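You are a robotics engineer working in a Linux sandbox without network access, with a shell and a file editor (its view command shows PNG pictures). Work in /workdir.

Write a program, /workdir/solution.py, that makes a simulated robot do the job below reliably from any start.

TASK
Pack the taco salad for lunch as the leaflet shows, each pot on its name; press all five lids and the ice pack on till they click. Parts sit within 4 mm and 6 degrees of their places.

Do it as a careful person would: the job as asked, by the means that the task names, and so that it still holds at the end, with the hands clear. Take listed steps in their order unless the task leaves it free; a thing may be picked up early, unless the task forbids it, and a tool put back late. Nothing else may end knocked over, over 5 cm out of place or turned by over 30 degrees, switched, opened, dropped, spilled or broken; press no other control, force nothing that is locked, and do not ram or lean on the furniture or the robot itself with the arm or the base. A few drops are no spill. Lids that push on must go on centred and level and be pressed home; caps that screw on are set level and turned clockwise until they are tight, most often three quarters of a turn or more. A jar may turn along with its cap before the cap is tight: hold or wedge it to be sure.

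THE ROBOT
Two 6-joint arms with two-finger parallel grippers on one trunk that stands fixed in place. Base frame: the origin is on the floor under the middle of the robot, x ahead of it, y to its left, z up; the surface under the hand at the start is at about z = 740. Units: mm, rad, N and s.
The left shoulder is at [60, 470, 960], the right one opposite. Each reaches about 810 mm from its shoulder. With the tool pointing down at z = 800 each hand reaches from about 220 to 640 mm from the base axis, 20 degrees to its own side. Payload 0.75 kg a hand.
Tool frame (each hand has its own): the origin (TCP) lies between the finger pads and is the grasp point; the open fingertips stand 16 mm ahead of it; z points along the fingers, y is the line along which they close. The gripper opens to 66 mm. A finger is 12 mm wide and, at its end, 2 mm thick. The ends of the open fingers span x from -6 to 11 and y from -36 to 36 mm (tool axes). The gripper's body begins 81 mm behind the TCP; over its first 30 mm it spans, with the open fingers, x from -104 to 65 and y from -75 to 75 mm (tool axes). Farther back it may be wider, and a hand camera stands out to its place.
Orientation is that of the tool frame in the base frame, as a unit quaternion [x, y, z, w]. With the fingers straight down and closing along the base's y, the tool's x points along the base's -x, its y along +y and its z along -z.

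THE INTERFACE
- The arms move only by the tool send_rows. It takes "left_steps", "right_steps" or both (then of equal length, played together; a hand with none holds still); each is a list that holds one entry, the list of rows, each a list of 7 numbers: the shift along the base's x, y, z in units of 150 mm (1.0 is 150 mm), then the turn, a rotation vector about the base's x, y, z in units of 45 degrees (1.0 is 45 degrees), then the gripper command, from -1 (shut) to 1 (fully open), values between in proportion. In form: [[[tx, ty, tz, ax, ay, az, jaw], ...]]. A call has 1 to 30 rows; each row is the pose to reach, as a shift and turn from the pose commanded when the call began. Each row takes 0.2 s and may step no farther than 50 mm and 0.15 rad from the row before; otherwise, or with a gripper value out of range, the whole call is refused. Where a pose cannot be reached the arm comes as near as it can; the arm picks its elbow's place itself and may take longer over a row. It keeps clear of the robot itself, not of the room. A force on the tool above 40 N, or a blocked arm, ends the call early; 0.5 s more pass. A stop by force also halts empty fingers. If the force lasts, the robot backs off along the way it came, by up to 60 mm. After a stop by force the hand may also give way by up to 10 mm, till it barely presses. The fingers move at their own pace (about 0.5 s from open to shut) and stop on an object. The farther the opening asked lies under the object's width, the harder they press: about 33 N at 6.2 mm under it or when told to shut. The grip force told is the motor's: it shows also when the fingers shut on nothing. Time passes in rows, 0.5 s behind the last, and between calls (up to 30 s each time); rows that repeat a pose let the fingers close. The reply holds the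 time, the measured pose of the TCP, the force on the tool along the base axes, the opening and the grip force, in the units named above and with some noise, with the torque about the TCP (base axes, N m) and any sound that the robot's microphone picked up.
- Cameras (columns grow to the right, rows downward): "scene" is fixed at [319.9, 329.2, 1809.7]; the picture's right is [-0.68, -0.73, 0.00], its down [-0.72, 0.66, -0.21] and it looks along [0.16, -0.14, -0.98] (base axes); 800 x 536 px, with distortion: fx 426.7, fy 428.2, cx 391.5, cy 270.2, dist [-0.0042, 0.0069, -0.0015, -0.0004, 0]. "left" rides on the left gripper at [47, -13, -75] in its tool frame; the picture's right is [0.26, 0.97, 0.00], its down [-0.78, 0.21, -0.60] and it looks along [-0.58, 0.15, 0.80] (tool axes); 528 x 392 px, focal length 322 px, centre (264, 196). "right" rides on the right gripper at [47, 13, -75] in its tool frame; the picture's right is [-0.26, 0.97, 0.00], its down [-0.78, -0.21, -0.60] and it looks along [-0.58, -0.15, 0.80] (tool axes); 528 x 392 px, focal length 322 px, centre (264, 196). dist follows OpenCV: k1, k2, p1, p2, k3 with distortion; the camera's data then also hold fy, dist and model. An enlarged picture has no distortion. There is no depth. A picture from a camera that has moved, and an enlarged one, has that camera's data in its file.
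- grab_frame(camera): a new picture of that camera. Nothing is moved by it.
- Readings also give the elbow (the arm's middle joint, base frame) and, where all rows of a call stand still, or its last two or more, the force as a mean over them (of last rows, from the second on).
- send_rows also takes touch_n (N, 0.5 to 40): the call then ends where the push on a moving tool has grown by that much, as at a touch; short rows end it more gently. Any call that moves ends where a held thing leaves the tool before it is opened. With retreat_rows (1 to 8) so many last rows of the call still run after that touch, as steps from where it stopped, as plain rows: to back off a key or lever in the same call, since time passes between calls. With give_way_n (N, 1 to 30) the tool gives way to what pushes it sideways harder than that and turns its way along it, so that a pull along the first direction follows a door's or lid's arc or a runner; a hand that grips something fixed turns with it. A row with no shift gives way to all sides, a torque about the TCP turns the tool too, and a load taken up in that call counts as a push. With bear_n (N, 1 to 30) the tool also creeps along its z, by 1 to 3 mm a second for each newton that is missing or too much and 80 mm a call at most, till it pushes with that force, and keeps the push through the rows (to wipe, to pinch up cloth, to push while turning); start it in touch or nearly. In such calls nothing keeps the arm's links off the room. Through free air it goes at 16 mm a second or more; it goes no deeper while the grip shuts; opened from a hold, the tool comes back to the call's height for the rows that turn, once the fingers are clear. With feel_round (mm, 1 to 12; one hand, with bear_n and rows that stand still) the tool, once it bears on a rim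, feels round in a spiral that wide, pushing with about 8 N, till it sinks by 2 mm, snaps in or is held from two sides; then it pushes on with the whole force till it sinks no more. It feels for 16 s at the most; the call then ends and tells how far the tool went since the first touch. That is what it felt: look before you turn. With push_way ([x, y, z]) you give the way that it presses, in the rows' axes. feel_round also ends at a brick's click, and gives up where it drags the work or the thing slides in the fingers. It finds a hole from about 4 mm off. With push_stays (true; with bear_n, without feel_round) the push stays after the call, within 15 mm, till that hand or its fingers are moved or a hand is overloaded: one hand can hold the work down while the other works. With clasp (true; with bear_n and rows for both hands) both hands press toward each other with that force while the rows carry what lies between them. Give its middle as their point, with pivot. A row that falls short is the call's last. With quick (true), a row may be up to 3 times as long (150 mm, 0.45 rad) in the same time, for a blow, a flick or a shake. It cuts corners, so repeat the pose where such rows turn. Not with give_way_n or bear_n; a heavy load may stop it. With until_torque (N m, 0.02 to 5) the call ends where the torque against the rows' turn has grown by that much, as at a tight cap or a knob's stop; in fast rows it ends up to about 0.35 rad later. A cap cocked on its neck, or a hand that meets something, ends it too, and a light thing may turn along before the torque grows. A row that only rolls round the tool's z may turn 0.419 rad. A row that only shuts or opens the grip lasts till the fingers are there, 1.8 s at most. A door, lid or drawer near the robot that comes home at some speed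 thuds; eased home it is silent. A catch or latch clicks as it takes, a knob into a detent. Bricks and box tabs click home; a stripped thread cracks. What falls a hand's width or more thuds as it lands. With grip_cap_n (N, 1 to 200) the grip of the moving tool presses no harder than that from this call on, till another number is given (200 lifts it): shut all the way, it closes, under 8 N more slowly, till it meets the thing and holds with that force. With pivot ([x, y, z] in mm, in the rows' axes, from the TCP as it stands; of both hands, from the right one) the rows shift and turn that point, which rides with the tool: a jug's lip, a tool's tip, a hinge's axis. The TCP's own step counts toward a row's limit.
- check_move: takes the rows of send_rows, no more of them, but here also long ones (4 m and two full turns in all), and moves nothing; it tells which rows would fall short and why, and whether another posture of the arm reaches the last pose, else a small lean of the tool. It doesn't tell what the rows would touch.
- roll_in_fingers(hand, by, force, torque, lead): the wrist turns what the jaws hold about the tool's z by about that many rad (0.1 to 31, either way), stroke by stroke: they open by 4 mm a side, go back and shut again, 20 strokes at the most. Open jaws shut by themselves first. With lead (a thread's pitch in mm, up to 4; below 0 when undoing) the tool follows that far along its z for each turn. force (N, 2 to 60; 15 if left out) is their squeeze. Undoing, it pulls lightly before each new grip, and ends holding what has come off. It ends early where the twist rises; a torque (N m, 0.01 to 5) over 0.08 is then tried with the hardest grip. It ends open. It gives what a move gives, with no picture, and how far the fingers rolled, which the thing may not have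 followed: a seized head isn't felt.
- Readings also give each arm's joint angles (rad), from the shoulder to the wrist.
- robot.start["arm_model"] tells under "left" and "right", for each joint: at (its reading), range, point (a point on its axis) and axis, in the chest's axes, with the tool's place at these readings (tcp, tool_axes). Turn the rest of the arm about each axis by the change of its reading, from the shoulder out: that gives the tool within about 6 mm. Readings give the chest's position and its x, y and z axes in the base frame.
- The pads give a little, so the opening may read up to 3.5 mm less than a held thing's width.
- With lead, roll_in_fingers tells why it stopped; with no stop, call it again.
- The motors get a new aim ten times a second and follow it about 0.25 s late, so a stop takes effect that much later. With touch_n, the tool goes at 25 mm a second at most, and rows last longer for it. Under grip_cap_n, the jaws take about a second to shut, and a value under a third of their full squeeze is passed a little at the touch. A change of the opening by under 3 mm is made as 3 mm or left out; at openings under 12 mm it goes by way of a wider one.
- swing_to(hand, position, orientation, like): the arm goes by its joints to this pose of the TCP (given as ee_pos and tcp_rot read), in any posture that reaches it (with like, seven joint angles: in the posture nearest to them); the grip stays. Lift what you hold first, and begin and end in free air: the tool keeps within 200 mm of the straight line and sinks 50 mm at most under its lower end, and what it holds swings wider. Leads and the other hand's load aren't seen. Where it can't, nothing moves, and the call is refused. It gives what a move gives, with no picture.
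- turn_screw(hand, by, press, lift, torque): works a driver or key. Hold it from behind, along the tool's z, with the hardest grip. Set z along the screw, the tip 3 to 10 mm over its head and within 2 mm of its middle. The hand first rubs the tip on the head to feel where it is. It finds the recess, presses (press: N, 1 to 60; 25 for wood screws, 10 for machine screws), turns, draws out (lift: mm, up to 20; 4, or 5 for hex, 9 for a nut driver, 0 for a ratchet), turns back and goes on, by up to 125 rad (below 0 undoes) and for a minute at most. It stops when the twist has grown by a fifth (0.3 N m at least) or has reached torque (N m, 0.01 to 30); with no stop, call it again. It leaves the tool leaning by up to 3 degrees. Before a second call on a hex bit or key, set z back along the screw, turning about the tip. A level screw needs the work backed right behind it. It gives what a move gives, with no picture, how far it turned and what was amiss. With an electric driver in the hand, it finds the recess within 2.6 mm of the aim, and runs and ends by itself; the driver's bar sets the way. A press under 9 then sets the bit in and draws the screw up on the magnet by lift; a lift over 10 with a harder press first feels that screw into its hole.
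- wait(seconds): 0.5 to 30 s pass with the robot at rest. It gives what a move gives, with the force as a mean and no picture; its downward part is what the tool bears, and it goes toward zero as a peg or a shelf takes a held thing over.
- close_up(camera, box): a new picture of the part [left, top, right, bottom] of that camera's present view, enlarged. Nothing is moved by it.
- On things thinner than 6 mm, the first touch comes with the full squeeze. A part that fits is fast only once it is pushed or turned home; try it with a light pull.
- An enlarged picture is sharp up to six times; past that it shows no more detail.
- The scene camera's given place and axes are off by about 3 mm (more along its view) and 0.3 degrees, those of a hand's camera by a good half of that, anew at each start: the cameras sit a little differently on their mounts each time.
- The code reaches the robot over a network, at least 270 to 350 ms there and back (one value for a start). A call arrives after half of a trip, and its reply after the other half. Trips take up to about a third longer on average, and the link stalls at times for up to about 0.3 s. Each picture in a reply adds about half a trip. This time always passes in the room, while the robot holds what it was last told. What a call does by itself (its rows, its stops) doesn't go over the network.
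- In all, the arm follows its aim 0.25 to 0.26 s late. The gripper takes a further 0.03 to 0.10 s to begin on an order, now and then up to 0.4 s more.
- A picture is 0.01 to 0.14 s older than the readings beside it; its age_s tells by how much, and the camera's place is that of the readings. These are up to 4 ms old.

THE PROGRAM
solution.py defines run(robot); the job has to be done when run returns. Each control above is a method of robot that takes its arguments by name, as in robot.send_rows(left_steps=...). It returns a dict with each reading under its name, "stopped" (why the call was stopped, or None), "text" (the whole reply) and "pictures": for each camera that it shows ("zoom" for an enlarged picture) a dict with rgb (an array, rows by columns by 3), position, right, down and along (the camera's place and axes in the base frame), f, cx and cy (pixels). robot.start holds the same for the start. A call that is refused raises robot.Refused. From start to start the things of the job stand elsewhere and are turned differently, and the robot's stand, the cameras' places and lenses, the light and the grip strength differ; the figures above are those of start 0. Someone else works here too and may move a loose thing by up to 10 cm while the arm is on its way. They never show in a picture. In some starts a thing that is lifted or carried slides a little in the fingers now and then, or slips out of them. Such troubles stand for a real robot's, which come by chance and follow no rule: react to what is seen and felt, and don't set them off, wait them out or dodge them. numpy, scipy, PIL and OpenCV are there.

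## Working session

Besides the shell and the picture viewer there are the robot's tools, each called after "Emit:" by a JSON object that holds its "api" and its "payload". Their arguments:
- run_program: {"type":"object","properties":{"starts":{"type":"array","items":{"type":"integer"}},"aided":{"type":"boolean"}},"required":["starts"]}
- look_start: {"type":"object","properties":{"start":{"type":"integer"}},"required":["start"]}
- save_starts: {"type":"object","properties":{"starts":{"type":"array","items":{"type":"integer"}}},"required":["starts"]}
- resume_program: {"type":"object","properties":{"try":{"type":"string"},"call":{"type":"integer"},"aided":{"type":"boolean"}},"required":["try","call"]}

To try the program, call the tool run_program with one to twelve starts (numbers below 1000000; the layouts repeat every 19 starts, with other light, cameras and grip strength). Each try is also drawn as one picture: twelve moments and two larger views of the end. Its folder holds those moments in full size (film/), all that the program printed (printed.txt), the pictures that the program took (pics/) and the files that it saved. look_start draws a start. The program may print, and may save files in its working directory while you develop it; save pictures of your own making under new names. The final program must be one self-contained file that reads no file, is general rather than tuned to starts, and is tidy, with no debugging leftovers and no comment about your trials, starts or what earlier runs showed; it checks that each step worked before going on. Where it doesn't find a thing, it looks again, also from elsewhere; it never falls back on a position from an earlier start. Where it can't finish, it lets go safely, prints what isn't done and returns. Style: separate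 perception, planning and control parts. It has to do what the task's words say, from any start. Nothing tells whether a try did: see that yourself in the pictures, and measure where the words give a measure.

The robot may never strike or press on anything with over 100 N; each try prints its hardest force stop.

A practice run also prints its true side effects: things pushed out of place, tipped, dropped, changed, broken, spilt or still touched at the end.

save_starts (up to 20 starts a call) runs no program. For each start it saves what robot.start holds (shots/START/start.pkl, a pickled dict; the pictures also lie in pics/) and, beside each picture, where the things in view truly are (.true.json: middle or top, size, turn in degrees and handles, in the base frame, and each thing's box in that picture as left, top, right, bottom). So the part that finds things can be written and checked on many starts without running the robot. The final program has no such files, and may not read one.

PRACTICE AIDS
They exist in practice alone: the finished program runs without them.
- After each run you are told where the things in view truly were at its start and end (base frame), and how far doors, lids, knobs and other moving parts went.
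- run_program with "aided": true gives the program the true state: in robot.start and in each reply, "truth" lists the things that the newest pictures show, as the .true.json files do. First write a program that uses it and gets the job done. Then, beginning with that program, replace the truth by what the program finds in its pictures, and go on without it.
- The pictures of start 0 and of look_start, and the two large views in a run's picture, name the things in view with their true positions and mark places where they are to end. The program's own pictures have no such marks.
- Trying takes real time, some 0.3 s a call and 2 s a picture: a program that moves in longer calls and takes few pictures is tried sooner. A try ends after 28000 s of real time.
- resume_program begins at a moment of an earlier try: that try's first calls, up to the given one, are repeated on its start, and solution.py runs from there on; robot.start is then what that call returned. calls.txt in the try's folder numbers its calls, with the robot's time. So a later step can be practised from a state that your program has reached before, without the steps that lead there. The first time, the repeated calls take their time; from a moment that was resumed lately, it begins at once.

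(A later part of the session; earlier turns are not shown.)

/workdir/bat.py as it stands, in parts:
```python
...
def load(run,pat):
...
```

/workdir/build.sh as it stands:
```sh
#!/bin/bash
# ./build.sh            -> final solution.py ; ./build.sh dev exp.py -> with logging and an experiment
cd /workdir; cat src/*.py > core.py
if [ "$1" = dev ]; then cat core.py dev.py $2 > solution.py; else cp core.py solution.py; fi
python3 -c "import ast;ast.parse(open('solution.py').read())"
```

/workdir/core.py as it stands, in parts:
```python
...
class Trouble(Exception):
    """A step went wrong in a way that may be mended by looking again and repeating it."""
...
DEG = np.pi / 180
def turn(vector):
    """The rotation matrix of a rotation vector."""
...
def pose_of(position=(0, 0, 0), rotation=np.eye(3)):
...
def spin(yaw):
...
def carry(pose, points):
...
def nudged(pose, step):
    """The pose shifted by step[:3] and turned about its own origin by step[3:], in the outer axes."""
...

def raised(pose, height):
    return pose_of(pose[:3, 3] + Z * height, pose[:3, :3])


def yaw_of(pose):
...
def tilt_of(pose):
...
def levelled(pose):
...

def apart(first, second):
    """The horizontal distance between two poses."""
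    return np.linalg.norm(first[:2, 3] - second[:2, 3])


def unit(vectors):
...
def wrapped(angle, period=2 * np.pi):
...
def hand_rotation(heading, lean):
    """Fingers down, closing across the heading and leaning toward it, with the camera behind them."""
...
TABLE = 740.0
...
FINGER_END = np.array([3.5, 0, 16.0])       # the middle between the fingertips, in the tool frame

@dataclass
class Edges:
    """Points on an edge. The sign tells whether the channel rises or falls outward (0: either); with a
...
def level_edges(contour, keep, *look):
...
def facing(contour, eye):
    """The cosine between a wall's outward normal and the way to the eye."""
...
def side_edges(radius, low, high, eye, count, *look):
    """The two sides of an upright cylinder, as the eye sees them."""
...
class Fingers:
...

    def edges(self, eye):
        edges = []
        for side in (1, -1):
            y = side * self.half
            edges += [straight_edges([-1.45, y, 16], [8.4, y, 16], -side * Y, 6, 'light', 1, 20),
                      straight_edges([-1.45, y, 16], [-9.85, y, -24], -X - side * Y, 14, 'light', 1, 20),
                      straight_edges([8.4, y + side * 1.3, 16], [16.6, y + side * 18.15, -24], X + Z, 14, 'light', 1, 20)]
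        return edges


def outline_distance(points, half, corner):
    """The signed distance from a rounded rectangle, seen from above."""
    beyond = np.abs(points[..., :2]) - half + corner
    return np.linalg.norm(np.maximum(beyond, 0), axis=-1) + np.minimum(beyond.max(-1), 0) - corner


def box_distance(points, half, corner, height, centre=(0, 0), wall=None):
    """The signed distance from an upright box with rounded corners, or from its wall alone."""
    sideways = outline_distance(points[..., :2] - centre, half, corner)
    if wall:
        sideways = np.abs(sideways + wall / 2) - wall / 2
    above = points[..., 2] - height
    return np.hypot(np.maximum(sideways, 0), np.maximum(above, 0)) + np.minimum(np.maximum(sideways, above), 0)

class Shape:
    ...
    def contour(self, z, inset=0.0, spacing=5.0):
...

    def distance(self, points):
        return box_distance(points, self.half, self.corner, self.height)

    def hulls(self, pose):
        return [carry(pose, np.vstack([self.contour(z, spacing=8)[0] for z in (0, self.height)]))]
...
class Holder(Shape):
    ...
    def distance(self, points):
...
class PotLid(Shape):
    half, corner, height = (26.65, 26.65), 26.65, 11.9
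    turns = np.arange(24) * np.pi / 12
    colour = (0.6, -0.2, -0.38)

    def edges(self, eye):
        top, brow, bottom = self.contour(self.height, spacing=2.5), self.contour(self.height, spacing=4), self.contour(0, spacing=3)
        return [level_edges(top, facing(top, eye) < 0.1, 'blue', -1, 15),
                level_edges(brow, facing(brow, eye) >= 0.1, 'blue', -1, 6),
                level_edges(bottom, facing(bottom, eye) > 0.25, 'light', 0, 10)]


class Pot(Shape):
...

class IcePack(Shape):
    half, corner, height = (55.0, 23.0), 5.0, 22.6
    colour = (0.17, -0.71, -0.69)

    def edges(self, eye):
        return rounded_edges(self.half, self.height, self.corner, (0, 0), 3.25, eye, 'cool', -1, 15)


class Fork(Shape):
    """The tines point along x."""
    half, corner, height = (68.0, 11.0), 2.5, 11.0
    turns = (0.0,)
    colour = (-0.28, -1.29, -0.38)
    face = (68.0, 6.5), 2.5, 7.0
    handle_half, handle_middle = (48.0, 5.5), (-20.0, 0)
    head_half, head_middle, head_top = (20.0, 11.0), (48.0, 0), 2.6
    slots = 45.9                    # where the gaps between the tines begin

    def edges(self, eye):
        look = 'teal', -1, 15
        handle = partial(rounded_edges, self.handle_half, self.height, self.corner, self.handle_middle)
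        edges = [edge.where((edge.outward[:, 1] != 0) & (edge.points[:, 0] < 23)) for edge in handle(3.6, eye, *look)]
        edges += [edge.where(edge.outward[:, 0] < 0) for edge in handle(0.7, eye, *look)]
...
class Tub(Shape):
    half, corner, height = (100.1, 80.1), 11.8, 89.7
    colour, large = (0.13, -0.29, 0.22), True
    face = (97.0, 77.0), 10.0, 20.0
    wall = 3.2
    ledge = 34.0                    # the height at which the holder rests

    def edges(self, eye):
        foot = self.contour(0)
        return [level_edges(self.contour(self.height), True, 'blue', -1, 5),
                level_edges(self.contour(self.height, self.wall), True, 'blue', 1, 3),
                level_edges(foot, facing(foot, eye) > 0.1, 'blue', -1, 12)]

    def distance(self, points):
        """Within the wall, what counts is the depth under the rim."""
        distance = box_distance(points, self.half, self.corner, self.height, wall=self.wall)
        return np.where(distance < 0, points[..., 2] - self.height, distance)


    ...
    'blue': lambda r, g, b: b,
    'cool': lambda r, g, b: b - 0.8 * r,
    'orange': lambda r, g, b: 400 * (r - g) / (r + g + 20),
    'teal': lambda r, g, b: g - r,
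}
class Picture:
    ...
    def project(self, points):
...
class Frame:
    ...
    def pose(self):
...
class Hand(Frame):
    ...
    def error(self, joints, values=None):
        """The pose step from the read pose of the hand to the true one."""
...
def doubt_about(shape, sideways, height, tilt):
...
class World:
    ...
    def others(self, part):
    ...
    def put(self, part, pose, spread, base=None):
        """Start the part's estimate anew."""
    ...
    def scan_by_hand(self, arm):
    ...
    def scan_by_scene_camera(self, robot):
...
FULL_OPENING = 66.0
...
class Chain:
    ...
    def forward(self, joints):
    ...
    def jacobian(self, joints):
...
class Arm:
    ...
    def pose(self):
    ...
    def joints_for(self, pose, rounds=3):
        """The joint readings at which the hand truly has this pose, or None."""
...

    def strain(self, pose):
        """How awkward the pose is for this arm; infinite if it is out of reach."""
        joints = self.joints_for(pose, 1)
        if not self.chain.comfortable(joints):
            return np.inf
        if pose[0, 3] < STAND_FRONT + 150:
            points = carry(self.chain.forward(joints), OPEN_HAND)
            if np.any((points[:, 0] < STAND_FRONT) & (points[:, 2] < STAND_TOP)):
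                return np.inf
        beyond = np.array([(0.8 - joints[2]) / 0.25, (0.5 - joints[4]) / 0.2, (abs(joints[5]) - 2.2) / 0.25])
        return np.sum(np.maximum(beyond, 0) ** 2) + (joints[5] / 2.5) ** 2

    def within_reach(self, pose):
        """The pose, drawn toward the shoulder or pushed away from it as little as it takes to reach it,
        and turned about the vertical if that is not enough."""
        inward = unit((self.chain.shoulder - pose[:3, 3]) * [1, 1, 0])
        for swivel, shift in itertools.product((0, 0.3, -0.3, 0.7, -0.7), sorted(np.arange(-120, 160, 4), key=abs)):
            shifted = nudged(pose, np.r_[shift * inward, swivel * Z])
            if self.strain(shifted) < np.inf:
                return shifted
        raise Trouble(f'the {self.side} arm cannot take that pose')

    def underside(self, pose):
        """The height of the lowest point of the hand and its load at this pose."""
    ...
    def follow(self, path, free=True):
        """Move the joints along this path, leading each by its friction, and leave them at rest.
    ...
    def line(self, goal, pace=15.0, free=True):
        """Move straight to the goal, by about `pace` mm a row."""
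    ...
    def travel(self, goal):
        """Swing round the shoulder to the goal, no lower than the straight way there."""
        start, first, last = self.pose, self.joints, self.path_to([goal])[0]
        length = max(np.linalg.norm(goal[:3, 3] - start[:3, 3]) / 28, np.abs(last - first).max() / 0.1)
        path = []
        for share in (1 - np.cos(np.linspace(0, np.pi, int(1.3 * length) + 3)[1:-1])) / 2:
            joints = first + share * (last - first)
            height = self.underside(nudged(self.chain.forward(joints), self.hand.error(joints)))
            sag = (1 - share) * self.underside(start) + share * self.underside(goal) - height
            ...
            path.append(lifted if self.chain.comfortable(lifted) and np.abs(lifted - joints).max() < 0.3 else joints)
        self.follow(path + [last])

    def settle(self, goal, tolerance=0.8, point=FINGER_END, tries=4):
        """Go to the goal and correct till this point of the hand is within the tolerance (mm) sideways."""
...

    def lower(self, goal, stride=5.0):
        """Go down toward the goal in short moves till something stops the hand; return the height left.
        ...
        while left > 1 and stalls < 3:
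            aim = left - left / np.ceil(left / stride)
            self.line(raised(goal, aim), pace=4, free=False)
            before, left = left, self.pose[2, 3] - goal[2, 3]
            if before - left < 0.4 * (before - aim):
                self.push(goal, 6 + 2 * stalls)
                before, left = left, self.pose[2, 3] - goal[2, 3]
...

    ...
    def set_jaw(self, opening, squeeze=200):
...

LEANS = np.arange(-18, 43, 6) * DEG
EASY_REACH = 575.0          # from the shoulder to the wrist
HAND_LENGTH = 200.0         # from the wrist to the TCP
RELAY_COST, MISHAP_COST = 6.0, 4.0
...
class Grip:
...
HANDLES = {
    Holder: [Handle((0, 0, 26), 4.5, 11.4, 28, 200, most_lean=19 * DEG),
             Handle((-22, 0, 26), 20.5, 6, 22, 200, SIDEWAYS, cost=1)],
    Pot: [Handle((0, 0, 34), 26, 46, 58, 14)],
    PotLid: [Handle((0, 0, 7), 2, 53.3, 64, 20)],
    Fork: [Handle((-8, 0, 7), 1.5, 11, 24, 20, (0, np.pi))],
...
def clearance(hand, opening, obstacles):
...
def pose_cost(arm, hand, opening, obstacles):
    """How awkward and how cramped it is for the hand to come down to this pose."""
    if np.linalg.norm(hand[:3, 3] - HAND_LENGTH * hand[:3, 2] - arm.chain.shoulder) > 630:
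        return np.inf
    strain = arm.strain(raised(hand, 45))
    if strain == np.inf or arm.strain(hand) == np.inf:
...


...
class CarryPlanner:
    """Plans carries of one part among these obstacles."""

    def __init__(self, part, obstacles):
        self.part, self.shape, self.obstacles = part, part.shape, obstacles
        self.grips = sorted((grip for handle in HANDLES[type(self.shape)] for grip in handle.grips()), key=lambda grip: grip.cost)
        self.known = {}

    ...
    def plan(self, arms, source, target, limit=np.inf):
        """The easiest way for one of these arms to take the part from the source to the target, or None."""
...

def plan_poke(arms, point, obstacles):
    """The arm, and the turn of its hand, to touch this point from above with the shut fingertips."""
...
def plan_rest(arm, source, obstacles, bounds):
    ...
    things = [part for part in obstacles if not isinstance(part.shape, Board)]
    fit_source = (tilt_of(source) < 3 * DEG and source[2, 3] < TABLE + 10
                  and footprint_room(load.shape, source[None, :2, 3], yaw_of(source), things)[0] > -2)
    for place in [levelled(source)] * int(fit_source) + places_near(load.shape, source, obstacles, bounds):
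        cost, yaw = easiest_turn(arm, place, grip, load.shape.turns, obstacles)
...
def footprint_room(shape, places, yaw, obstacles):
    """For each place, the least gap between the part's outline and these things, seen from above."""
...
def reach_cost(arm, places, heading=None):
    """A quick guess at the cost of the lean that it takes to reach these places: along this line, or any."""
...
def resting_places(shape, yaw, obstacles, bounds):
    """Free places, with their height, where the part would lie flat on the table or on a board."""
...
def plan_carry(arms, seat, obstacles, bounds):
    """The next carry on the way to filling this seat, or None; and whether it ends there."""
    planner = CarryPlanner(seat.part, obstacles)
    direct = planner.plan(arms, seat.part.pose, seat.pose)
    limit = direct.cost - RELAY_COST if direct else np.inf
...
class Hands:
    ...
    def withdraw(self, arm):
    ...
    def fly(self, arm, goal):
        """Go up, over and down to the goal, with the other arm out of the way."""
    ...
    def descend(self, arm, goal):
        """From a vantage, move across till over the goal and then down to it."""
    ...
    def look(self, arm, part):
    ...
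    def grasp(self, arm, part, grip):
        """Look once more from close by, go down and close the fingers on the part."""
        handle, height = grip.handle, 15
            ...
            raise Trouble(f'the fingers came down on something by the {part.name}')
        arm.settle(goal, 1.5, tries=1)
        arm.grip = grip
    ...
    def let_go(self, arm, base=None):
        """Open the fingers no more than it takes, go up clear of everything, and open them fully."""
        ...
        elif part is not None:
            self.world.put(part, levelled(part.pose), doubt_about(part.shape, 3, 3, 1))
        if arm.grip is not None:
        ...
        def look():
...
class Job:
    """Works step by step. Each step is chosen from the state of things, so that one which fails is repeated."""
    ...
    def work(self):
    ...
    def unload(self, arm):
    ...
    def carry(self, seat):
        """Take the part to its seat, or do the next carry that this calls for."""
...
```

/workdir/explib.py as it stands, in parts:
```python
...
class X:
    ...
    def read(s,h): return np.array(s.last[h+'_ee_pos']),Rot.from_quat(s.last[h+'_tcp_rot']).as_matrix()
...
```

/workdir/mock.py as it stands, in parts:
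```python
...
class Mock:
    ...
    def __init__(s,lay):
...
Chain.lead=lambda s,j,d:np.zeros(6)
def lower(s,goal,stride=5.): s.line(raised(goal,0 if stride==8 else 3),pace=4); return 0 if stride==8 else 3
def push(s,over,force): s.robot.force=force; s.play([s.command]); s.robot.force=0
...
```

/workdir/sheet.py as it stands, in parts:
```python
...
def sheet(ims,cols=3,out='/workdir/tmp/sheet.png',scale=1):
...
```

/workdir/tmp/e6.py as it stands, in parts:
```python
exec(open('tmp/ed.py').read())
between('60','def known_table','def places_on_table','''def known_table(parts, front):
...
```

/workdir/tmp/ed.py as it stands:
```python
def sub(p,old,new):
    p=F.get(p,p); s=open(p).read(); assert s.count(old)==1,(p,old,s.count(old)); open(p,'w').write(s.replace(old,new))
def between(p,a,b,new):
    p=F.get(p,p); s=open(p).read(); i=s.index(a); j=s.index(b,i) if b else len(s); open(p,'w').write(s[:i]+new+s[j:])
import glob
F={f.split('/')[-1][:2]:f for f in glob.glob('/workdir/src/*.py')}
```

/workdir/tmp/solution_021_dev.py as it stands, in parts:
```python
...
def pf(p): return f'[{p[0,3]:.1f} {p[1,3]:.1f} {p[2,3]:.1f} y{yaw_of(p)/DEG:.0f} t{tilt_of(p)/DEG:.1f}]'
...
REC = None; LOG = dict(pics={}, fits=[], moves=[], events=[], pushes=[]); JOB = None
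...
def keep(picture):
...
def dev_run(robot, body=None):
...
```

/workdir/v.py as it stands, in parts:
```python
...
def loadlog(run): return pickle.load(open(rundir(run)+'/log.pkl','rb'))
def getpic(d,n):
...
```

```bash
cd /workdir && rm -rf tmp/src_021 && cp -r src tmp/src_021 && cat > tmp/e1.py <<'E'
exec(open('tmp/ed.py').read())
# tub rim channel, thresholds
sub('30',"""    'cool': lambda r, g, b: b - 0.8 * r,
""","""    'cool': lambda r, g, b: b - 0.8 * r,
    'clear': lambda r, g, b: b - 0.6 * r,
""")
sub('20',"""level_edges(self.contour(self.height), True, 'blue', -1, 5),
                level_edges(self.contour(self.height, self.wall), True, 'blue', 1, 3),""","""level_edges(self.contour(self.height), True, 'clear', -1, 4),
                level_edges(self.contour(self.height, self.wall), True, 'clear', 1, 2),""")
sub('20',"    face = (97.0, 77.0), 10.0, 20.0\n","    face, least_match = ((97.0, 77.0), 10.0, 20.0), 0.75\n")
sub('20',"    colour = (0.6, -0.2, -0.38)\n","    colour, least_match = (0.6, -0.2, -0.38), 1.15\n")
sub('20',"    face = (68.0, 6.5), 2.5, 7.0\n","    face, least_match = ((68.0, 6.5), 2.5, 7.0), 1.22\n")
# reach
sub('50','''    def strain(self, pose):
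        """How awkward the pose is for this arm; infinite if it is out of reach."""
        joints = self.joints_for(pose, 1)''','''    def strain(self, pose, rounds=1):
        """How awkward the pose is for this arm; infinite if it is out of reach."""
        joints = self.joints_for(pose, rounds)''')
sub('50',"            if self.strain(shifted) < np.inf:","            if self.strain(shifted, 3) < np.inf:")
between('50',"            height = self.underside(nudged(self.chain.forward(joints)","        self.follow(path + [last])","""            height = (1 - share) * self.underside(start) + share * self.underside(goal)
            for _ in range(2):
                sag = height - self.underside(nudged(self.chain.forward(joints), self.hand.error(joints)))
                joints[1] += max(sag, 0) / self.chain.jacobian(joints)[2, 1]
            path.append(joints)
""")
# approach in the plane between the fingers
sub('10','''def raised(pose, height):
    return pose_of(pose[:3, 3] + Z * height, pose[:3, :3])
''','''def raised(pose, height, way=Z):
    return pose_of(pose[:3, 3] + way * height / way[2], pose[:3, :3])
''')
sub('50',"    def lower(self, goal, stride=5.0):","    def lower(self, goal, stride=5.0, way=Z):")
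sub('50',"            self.line(raised(goal, aim), pace=4, free=False)","            self.line(raised(goal, aim, way), pace=4, free=False)")
sub('50',"                self.push(goal, 6 + 2 * stalls)","                self.push(raised(goal, left, way), 6 + 2 * stalls)")
between('65','        """Look once more from close by','        arm.settle(goal, 1.5, tries=1)','''        """Look once more from close by, go down along the part's sides and close the fingers on it."""
        handle, height, goal = grip.handle, 15, part.pose @ grip.hand
        way = Z - goal[2, 1] * goal[:3, 1]
        while clearance(raised(goal, height, way), FULL_OPENING, self.world.parts) < 7:
            height += 3
        self.descend(arm, raised(goal, height, way))
        self.look(arm, part)
        arm.set_jaw(handle.opening)
        goal = part.pose @ grip.hand
        arm.settle(raised(goal, height - 3, way), 1.2)
        if arm.lower(goal, 8, way) > 3.5:
            raise Trouble(f'the fingers came down on something by the {part.name}')
''')
E
python3 tmp/e1.py && sed -i 's/def lower(s,goal,stride=5.):/def lower(s,goal,stride=5.,way=Z):/' mock.py && cat > tmp/t14.py <<'E'
from v import *
ims=[]
for run,ns,c in(('021_60',[133,139,156,158],[364,281,763]),('021_74',[255,261,278,297,311],[565,279,761])):
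    d=loadlog(run)
    for n in ns:
        p=getpic(d,n); u=p.project(np.array(c,float)).astype(int); r=int(60*p.focal/np.linalg.norm(p.pose[:3,3]-c))
        im=cv2.getRectSubPix(p.rgb,(2*r,2*r),tuple(map(float,u))); ims.append((f'{run}:{n}',cv2.resize(im,(400,400),interpolation=cv2.INTER_CUBIC)))
sheet(ims,5)
E
./r tmp/t14.py
```

```text
(no output)
```

View /workdir/tmp/sheet.png

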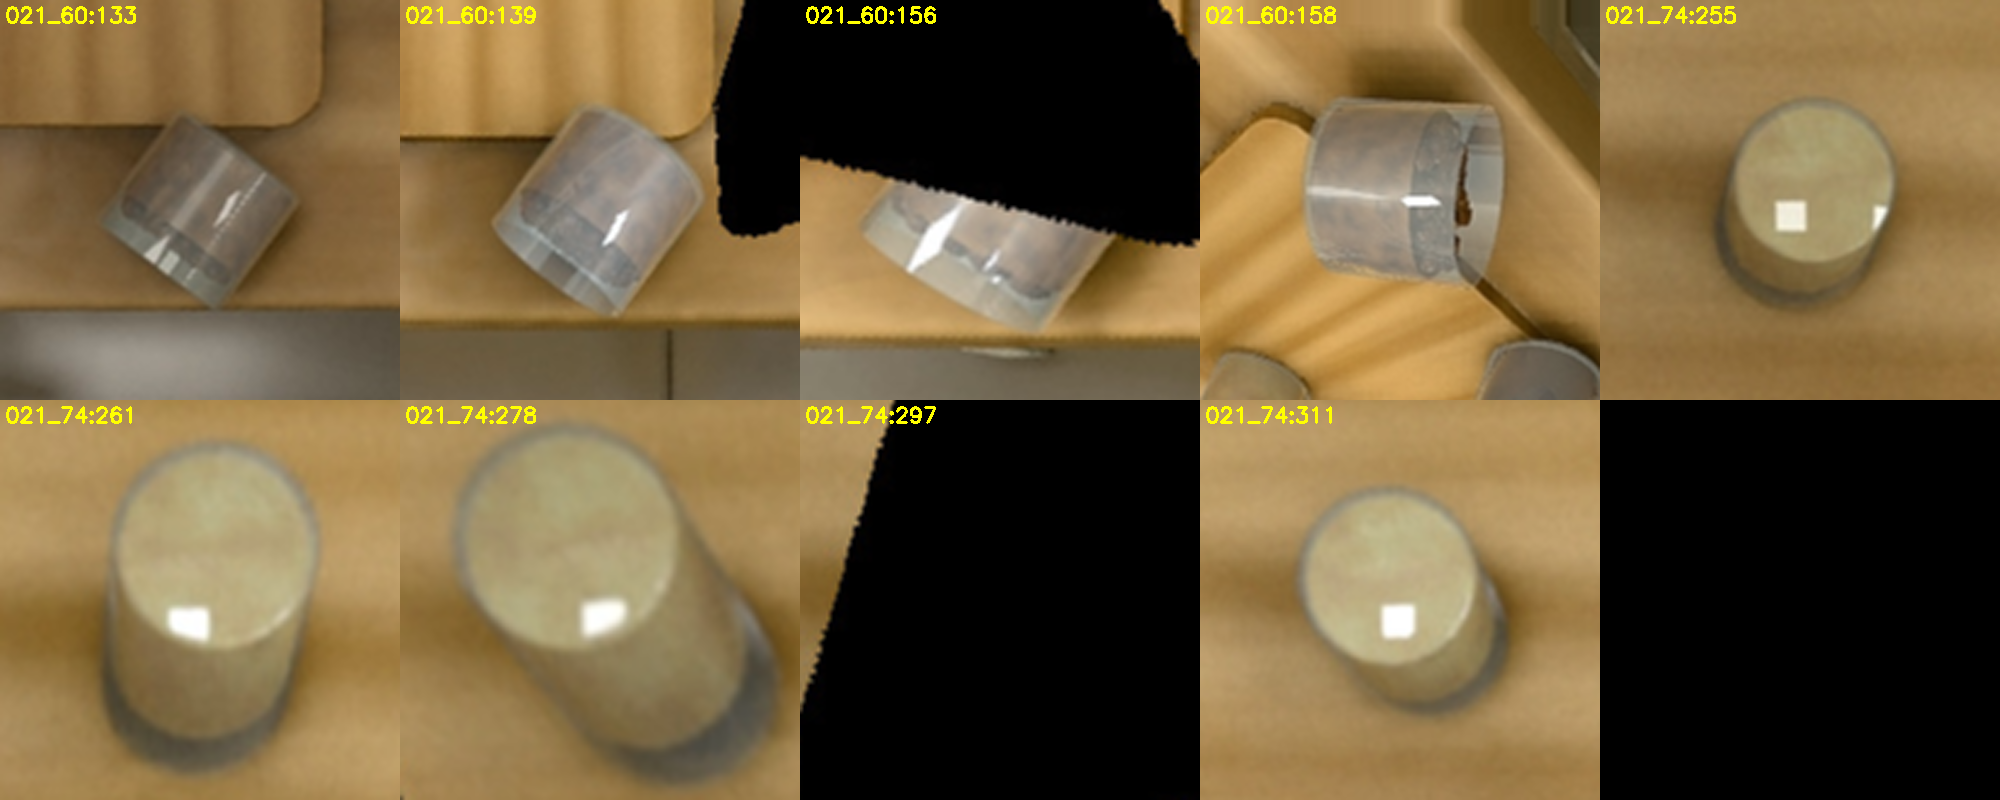

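```bash
cd /workdir && cat > tmp/e2.py <<'E'
exec(open('tmp/ed.py').read())
sub('10','''def apart(first, second):''','''def toppled(pose):
    return tilt_of(pose) > np.pi / 4


def settled(pose):
    """The pose, turned as little as it takes to be upright, on its side or on its head."""
    return nudged(pose, np.r_[0, 0, 0, unit(np.cross(pose[:3, 2], Z)) * wrapped(tilt_of(pose), np.pi / 2)])


def apart(first, second):''')
between('20',"    def edges(self, eye):\n        rim, foot = self.contour(self.height, self.wall / 2","class IcePack",'''    def edges(self, eye):
        if eye[2] - self.height < 0.4 * np.hypot(*eye[:2]):
            return self.edges_from_aside(eye)
        rim, foot = self.contour(self.height, self.wall / 2, 2.5), self.contour(0.8, spacing=2.5)
        return [level_edges(rim, True, 'blue', 1, 3, self.wall),
                level_edges(foot, facing(foot, eye) > 0.05, 'blue', -1, 6),
                *side_edges(self.half[0], 3, self.height - 3, eye, 10, 'blue', -1, 6)]

    def edges_from_aside(self, eye):
        edges = side_edges(self.half[0], 3, self.height - 3, eye, 14, 'cool', -1, 8)
        for z, up in ((0.3, -1), (self.height, 1)):
            points, outward = self.contour(z, spacing=2.5)
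            near = facing((points, outward), eye) > 0
            edges.append(level_edges((points, outward + up * Z), near != (up * (eye[2] - z) > 0), 'cool', -1, 8))
        return edges

    def pose_at(self, place, stance, heading=0.0):
        """With its middle over this place: upright (0), on its side with its mouth to the heading (1), or on its head (2)."""
        middle = place + Z * (self.half[0] if stance == 1 else self.height / 2)
        return pose_of(middle, turn(Z * heading) @ turn(Y * stance * np.pi / 2)) @ pose_of(-Z * self.height / 2)


''')
sub('60','''@dataclass
class Carry:''','''TUMBLING_GRIPS = [Grip(HANDLES[Pot][0], pose_of(Z * Pot.height / 2, hand_rotation(0, side * lean * DEG)) @ pose_of(7 * Z - FINGER_END), 0)
                  for lean in (45, 40, 50, 90, 70, 110, 135, 130, 140) for side in (1, -1)]


@dataclass
class Carry:''')
sub('60',"""arm.chain.shoulder) > 630:
        return np.inf
    strain = arm.strain(raised(hand, 45))""","""arm.chain.shoulder) > 630 or hand[2, 2] > -np.cos(MOST_LEAN):
        return np.inf
    strain = arm.strain(raised(hand, 45)) + (hand[2, 1] / 0.2) ** 2""")
sub('60',"LEANS = np.arange(-18, 43, 6) * DEG\n","LEANS = np.arange(-18, 43, 6) * DEG\nMOST_LEAN = 54 * DEG\n")
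sub('60',"    def __init__(self, part, obstacles):","    def __init__(self, part, obstacles, grips=None):")
sub('60',"        self.grips = sorted((grip","        self.grips = grips or sorted((grip")
sub('60','''def plan_poke(''','''def plan_righting(arms, pot, obstacles, bounds):
    """A carry that stands a toppled pot up, or else lays it on its side so that the next one can; or None."""
    planner, places = CarryPlanner(pot, obstacles, TUMBLING_GRIPS), resting_places(pot.shape, 0, obstacles, bounds)
    room = footprint_room(pot.shape, places[:, :2], 0, [other for other in obstacles if not isinstance(other.shape, Board)])
    room = np.minimum(room, np.minimum(places[:, :2] - bounds[0], bounds[1] - places[:, :2]).min(1))
    costs = np.minimum(*(reach_cost(arm, places) for arm in arms)) + (np.maximum(90 - room, 0) / 25) ** 2
    best, limit = None, np.inf
    for place in places[np.argsort(costs)[:300:50]]:
        upright = pot.shape.pose_at(place, 0)
        direct = planner.plan(arms, pot.pose, upright, limit)
        if direct:
            best, limit = direct, direct.cost
        for stop in (pot.shape.pose_at(place, 1, heading) for heading in np.arange(0, 360, 30) * DEG):
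            second = planner.plan(arms, stop, upright, limit - RELAY_COST)
            first = second and planner.plan(arms, pot.pose, stop, limit - RELAY_COST - second.cost)
            if first:
                best, limit = first, first.cost + second.cost + RELAY_COST
    return best


def plan_poke(''')
sub('60',"""    fit_source = (tilt_of(source) < 3 * DEG and source[2, 3] < TABLE + 10
                  and footprint_room(load.shape, source[None, :2, 3], yaw_of(source), things)[0] > -2)
    for place in [levelled(source)] * int(fit_source)""","""    fit_source = toppled(source) or (tilt_of(source) < 3 * DEG and source[2, 3] < TABLE + 10
                                     and footprint_room(load.shape, source[None, :2, 3], yaw_of(source), things)[0] > -2)
    for place in [settled(source)] * int(fit_source)""")
sub('60','''    planner = CarryPlanner(seat.part, obstacles)
    direct = planner''','''    if isinstance(seat.part.shape, Pot) and toppled(seat.part.pose):
        return plan_righting(arms, seat.part, obstacles, bounds), False
    planner = CarryPlanner(seat.part, obstacles)
    direct = planner''')
sub('65',"self.world.put(part, levelled(part.pose), doubt_about(part.shape, 3, 3, 1))","self.world.put(part, settled(part.pose), doubt_about(part.shape, 3, 3, 1))")
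E
python3 tmp/e2.py && cat > tmp/m3.py <<'E'
"mock: a pot topples just before it is due"
import sys; args=sys.argv[1:]
exec(open('/workdir/mock.py').read().split("if __name__")[0])
_ns=Job.next_step
def next_step(s):
    st=_ns(s); w=s.world; rng=s.robot.rng
    if not hasattr(s,'fall'): s.fall=list(w.pots.values())[rng.integers(4)]; s.victim=None
    s.victim=None
    if s.fall and getattr(st,'args',0) and st.args[0].part is s.fall:
        p=s.fall; s.fall=None; P=resting_places(p.shape,0,w.others(p),s.bounds); P=P[np.linalg.norm(P-p.pose[:3,3],axis=1)<150]
        q=P[rng.integers(len(P))]; k=1+(rng.random()<.3); h=rng.random()*360; p.local=p.shape.pose_at(q,k,h*DEG)@spin(rng.random()); print(f'[{p.name} {k} {q[:2].round()} {h:.0f}]',end=' ')
    if getattr(st,'args',0) and st.args[0].part in w.lids: return None
    return st
Job.next_step=next_step
for lay in args:
    m=Mock(lay); m.job=job=Job(m); print(lay,end=' '); t=time.time()
    try: job.work()
    except Exception: traceback.print_exc()
    print('OK' if all(p.checked for p in job.world.pots.values()) else 'FAIL',m.worst,round(time.time()-t),flush=True)
E
./r -c pass; export OMP_NUM_THREADS=1 OPENBLAS_NUM_THREADS=1; (python3 tmp/m3.py $(for l in $(seq 0 2 18); do echo $l:1; done) > tmp/a.txt 2>&1 &); python3 tmp/m3.py $(for l in $(seq 1 2 17); do echo $l:1; done) 2>&1; sleep 15; cat tmp/a.txt
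```

```text
1:1 ho:L6p(1) mi:L12(1) be:L12(1) [tomato pot 1 [506. 445.] 94] to:L40(0)> to:L18(2) ch:L6(2) OK {} 10
3:1 ho:L6p(1) mi:L18(1) be:L12(1) to:L6(2) [cheese pot 1 [621. 383.] 98] ch:L50(1)> ch:L6(2) OK {} 12
5:1 ho:L0(0) [mince pot 1 [390. 265.] 133] mi:L90(0)> mi:L45(1)> mi:L12(1) be:L12(1) to:L6(2) ch:L12(2) OK {} 20
7:1 ho:L0(0) mi:L12(2) be:L18(1) to:L6(2) [cheese pot 1 [467. 308.] 38] ch:L45(1)> ch:L18(2) OK {} 13
9:1 ho:L0(0) mi:L12(1) [beans pot 1 [334. 449.] 336] be:L50(3)> be:L12(1) to:L12(2) ch:L6(2) OK {} 13
11:1 ho:L0(0) mi:L6(2) [beans pot 1 [413. 234.] 172] be:L90(0)> be:L50(0)> be:L12(2) to:L12(1) ch:L18(1) OK {} 30
13:1 ho:L0(0) mi:L6(2) be:L6(2) to:L18(1) [cheese pot 1 [585. 195.] 269] ch:L110(1)> ch:L45(1)> ch:L18(1) OK {} 31
Still running in the background as job /tmp/bash_jobs.1000/94f201269d57 (pid 10256).
```

```bash
sleep 60; cd /workdir; cat /tmp/bash_jobs.1000/94f201269d57/stdout | tail -15; echo; cat tmp/a.txt; ps aux | grep -c m3.py; uptime
```

```text
1:1 ho:L6p(1) mi:L12(1) be:L12(1) [tomato pot 1 [506. 445.] 94] to:L40(0)> to:L18(2) ch:L6(2) OK {} 10
3:1 ho:L6p(1) mi:L18(1) be:L12(1) to:L6(2) [cheese pot 1 [621. 383.] 98] ch:L50(1)> ch:L6(2) OK {} 12
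5:1 ho:L0(0) [mince pot 1 [390. 265.] 133] mi:L90(0)> mi:L45(1)> mi:L12(1) be:L12(1) to:L6(2) ch:L12(2) OK {} 20
7:1 ho:L0(0) mi:L12(2) be:L18(1) to:L6(2) [cheese pot 1 [467. 308.] 38] ch:L45(1)> ch:L18(2) OK {} 13
9:1 ho:L0(0) mi:L12(1) [beans pot 1 [334. 449.] 336] be:L50(3)> be:L12(1) to:L12(2) ch:L6(2) OK {} 13
11:1 ho:L0(0) mi:L6(2) [beans pot 1 [413. 234.] 172] be:L90(0)> be:L50(0)> be:L12(2) to:L12(1) ch:L18(1) OK {} 30
13:1 ho:L0(0) mi:L6(2) be:L6(2) to:L18(1) [cheese pot 1 [585. 195.] 269] ch:L110(1)> ch:L45(1)> ch:L18(1) OK {} 31

0:1 ho:L6p(1) mi:L18(1) be:L12(1) [tomato pot 1 [385. 413.] 165] to:L110(0)> to:L50(1)> to:L6(2) ch:L6(2) OK {} 21
3
 01:59:22 up  9:17,  0 users,  load average: 2.02, 1.99, 1.59
```

```bash
cd /workdir; cat /tmp/bash_jobs.1000/94f201269d57/stdout | tail -n +8 | cut -c1-600; echo ----; cat tmp/a.txt | cut -c1-600; ps aux | grep "m3.py" | head
```

```text
----
0:1 ho:L6p(1) mi:L18(1) be:L12(1) [tomato pot 1 [385. 413.] 165] to:L110(0)> to:L50(1)> to:L6(2) ch:L6(2) OK {} 21
agent    10437  0.0  0.0   4320  2632 ?        S    02:01   0:00 grep m3.py
```

```bash
cd /workdir; pkill -f tmp/m3.py; sleep 1; export OMP_NUM_THREADS=1 OPENBLAS_NUM_THREADS=1; (timeout 100 python3 -u tmp/m3.py 2:1 > tmp/a.txt 2>&1 &); timeout 100 python3 -u tmp/m3.py 15:1 2>&1 | cut -c1-700; echo; cut -c1-700 tmp/a.txt
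```

```text
15:1 ho:L12(1) mi:R18(1) be:L24(2) [tomato pot 2 [509. 155.] 151] to:L140(0)> 

2:1 ho:L0(0) mi:L12(1) [beans pot 2 [350. 299.] 51] be:L130(0)> 
```

```bash
cd /workdir; cat > tmp/e3.py <<'E'
exec(open('tmp/ed.py').read())
sub('20','''    def pose_at(self, place, stance''','''    def distance(self, points):
        return super().distance(np.concatenate([points[..., :2], np.maximum(points[..., 2:], self.height - points[..., 2:])], -1))

    def pose_at(self, place, stance''')
sub('65',"        while clearance(raised(goal, height, way), FULL_OPENING, self.world.parts) < 7:","        while height < 120 and clearance(raised(goal, height, way), FULL_OPENING, self.world.parts) < 7:")
E
python3 tmp/e3.py; ./r -c pass; export OMP_NUM_THREADS=1 OPENBLAS_NUM_THREADS=1; (timeout 500 python3 -u tmp/m3.py $(for l in $(seq 2 2 18); do echo $l:1; done) > tmp/a.txt 2>&1 &); timeout 500 python3 -u tmp/m3.py 15:1 17:1 0:2 1:2 3:2 9:2 12:2 18:2 2>&1 | cut -c1-400; sleep 20; cut -c1-400 tmp/a.txt
```

```text
15:1 ho:L12(1) mi:R18(1) be:L24(2) [tomato pot 2 [509. 155.] 151] to:L140(0)> to:L50(1)> to:L6(2) ch:L24(2) OK {} 23
17:1 ho:L0(1) [mince pot 2 [355. 149.] 102] mi:L140(3)> mi:L45(1)> mi:L6(2) be:L6(2) to:L12(1) ch:L12(1) OK {} 23
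0:2 ho:L12p(1) mi:L18(2) be:L12(1) to:L18(2) [cheese pot 1 [571. 410.] 122] ch:L50(1)> ch:L6(2) OK {} 11
1:2 ho:L18p(2) mi:L24(2) be:L18(1) [tomato pot 2 [589. 440.] 330] to:L140(0)> to:L45(0)> to:L18(3) ch:L6(2) OK {} 22
3:2 ho:L18p(2) mi:L24(2) be:L18(1) to:L6(2) [cheese pot 2 [488. 285.] 340] ch:L140(1)> ch:L50(1)> ch:L6(2) OK {} 27
9:2 ho:L0(0) [mince pot 1 [308. 431.] 317] mi:L50(5)> mi:L12(1) be:L12(2) to:L12(2) ch:L6(2) OK {} 12
12:2 ho:L6(0) mi:L12(2) be:L24(2) [tomato pot 1 [606. 318.] 156] to:L50(3)> to:L6(2) ch:L24(4) OK {} 13
18:2 ho:L18p(2) [mince pot 1 [381. 243.] 104] mi:L50(1)> mi:L18(2) be:L24(2) to:L6(2) ch:L6(2) OK {} 12
2:1 ho:L0(0) mi:L12(1) [beans pot 2 [350. 299.] 51] be:L130(0)> be:L50(2)> be:L18(1) to:L6(2) ch:L12(1) OK {} 23
4:1 ho:L0(0) mi:L12(1) [beans pot 1 [313. 247.] 95] be:L50(2)> be:L6(2) to:L12(1) ch:L12(2) OK {} 12
6:1 ho:L0(0) [mince pot 1 [386. 305.] 91] mi:L50(3)> mi:L12(1) be:L12(1) to:L6(2) ch:L12(2) OK {} 11
8:1 ho:L0(0) mi:L6(2) be:L12(2) to:L12(1) [cheese pot 2 [533. 181.] 114] ch:L140(0)> ch:L50(1)> ch:L12(1) OK {} 26
10:1 ho:L0(0) mi:L6(2) be:L12(2) to:L12(1) [cheese pot 1 [523. 161.] 170] ch:L90(0)> ch:L50(1)> ch:L12(1) OK {} 24
12:1 ho:L12(1) mi:L12(2) be:L30(4) to:L6(2) [cheese pot 1 [406. 315.] 289] ch:L50(3)> ch:L30(9) OK {} 18
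14:1 ho:L0(0) [mince pot 1 [378. 142.] 82] mi:L45(2)> mi:L6(2) be:L6(2) to:L12(1) ch:L18(1) OK {} 14
16:1 ho:L0(0) mi:L12(2) [beans pot 1 [309. 371.] 251] be:L50(7)> be:L18(1) to:L6(2) ch:L12(1) OK {} 23
18:1 ho:L12p(1) mi:L12(1) be:L18(1) to:L6(2) [cheese pot 1 [537. 470.] 358] 
```

```bash
cd /workdir; tail -1 tmp/a.txt | cut -c1-300; cat > exp2.py <<'E'

MOST_TROUBLES = 6
FORCE = []
_pc2 = plan_carry
def plan_carry(arms, seat, *a):
    if FORCE:
        p = FORCE[0]; print(' FORCED', p.part.name, p.arm.side, round(p.cost, 1), pf(p.target)); return p, False
    return _pc2(arms, seat, *a)
def tumble(job, seat, stance, rng):
    pot, w = seat.part, job.world
    for attempt in range(3):
        obstacles = w.others(pot); planner = CarryPlanner(pot, obstacles, TUMBLING_GRIPS)
        places = resting_places(pot.shape, 0, obstacles, job.bounds)
        room = footprint_room(pot.shape, places[:, :2], 0, [o for o in obstacles if not isinstance(o.shape, Board)])
        places = places[(room > 45) & (places[:, 1] > 120) & (places[:, 0] > job.bounds[0][0] + 60)]
        plan = None
        for k in range(40):
            plan = planner.plan(job.arms[:1], pot.pose, pot.shape.pose_at(places[rng.integers(len(places))], stance, rng.random() * 6.28), 5)
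            if plan: break
        if not plan: print('NO PLAN', pot.name); return
        FORCE[:] = [plan]
        try: job.carry(seat)
        except Trouble as t:
            print('Trouble:', t); FORCE.clear(); job.unload(job.arms[0]); job.hands.let_go(job.arms[0])
        FORCE.clear()
        if round(tilt_of(pot.pose) / (np.pi / 2)) == stance: return
def collect(job):
    for arm in job.arms: job.hands.withdraw(arm)
    w = job.world
    def note(view):
        keep(view); LOG.setdefault('toppled', []).append((view.tag, {p.name: p.pose for p in w.parts}, REC.truth)); print('VIEW', view.tag)
    note(w.scan_by_scene_camera(job.robot))
    for x, y in ((320, 330), (450, 200)):
        arm = job.arms[0]; job.hands.fly(arm, arm.within_reach(pose_of([x, y, TABLE + 280], hand_rotation(0, -12 * DEG)))); note(w.scan_by_hand(arm))
def body(job):
    global STOP
    STOP = lambda j: len(j.seats) > 1
    job.work(); rng = np.random.default_rng(int(abs(job.world.tub.pose[0, 3]) * 100))
    seats = job.seats[1:5]
    for seat in seats: tumble(job, seat, 1, rng)
    collect(job)
    for seat in seats[int(rng.integers(2))::2]: tumble(job, seat, 2, rng)
    collect(job)
    STOP = lambda j: j.muddled or all(s.part.checked for s in seats)
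    job.work()
def run(robot): dev_run(robot, body)
E
./build.sh dev exp2.py
```

```text
18:1 ho:L12p(1) mi:L12(1) be:L18(1) to:L6(2) [cheese pot 1 [537. 470.] 358] ch:L70(0)> ch:L40(1)> ch:L6(2) OK {} 27
```

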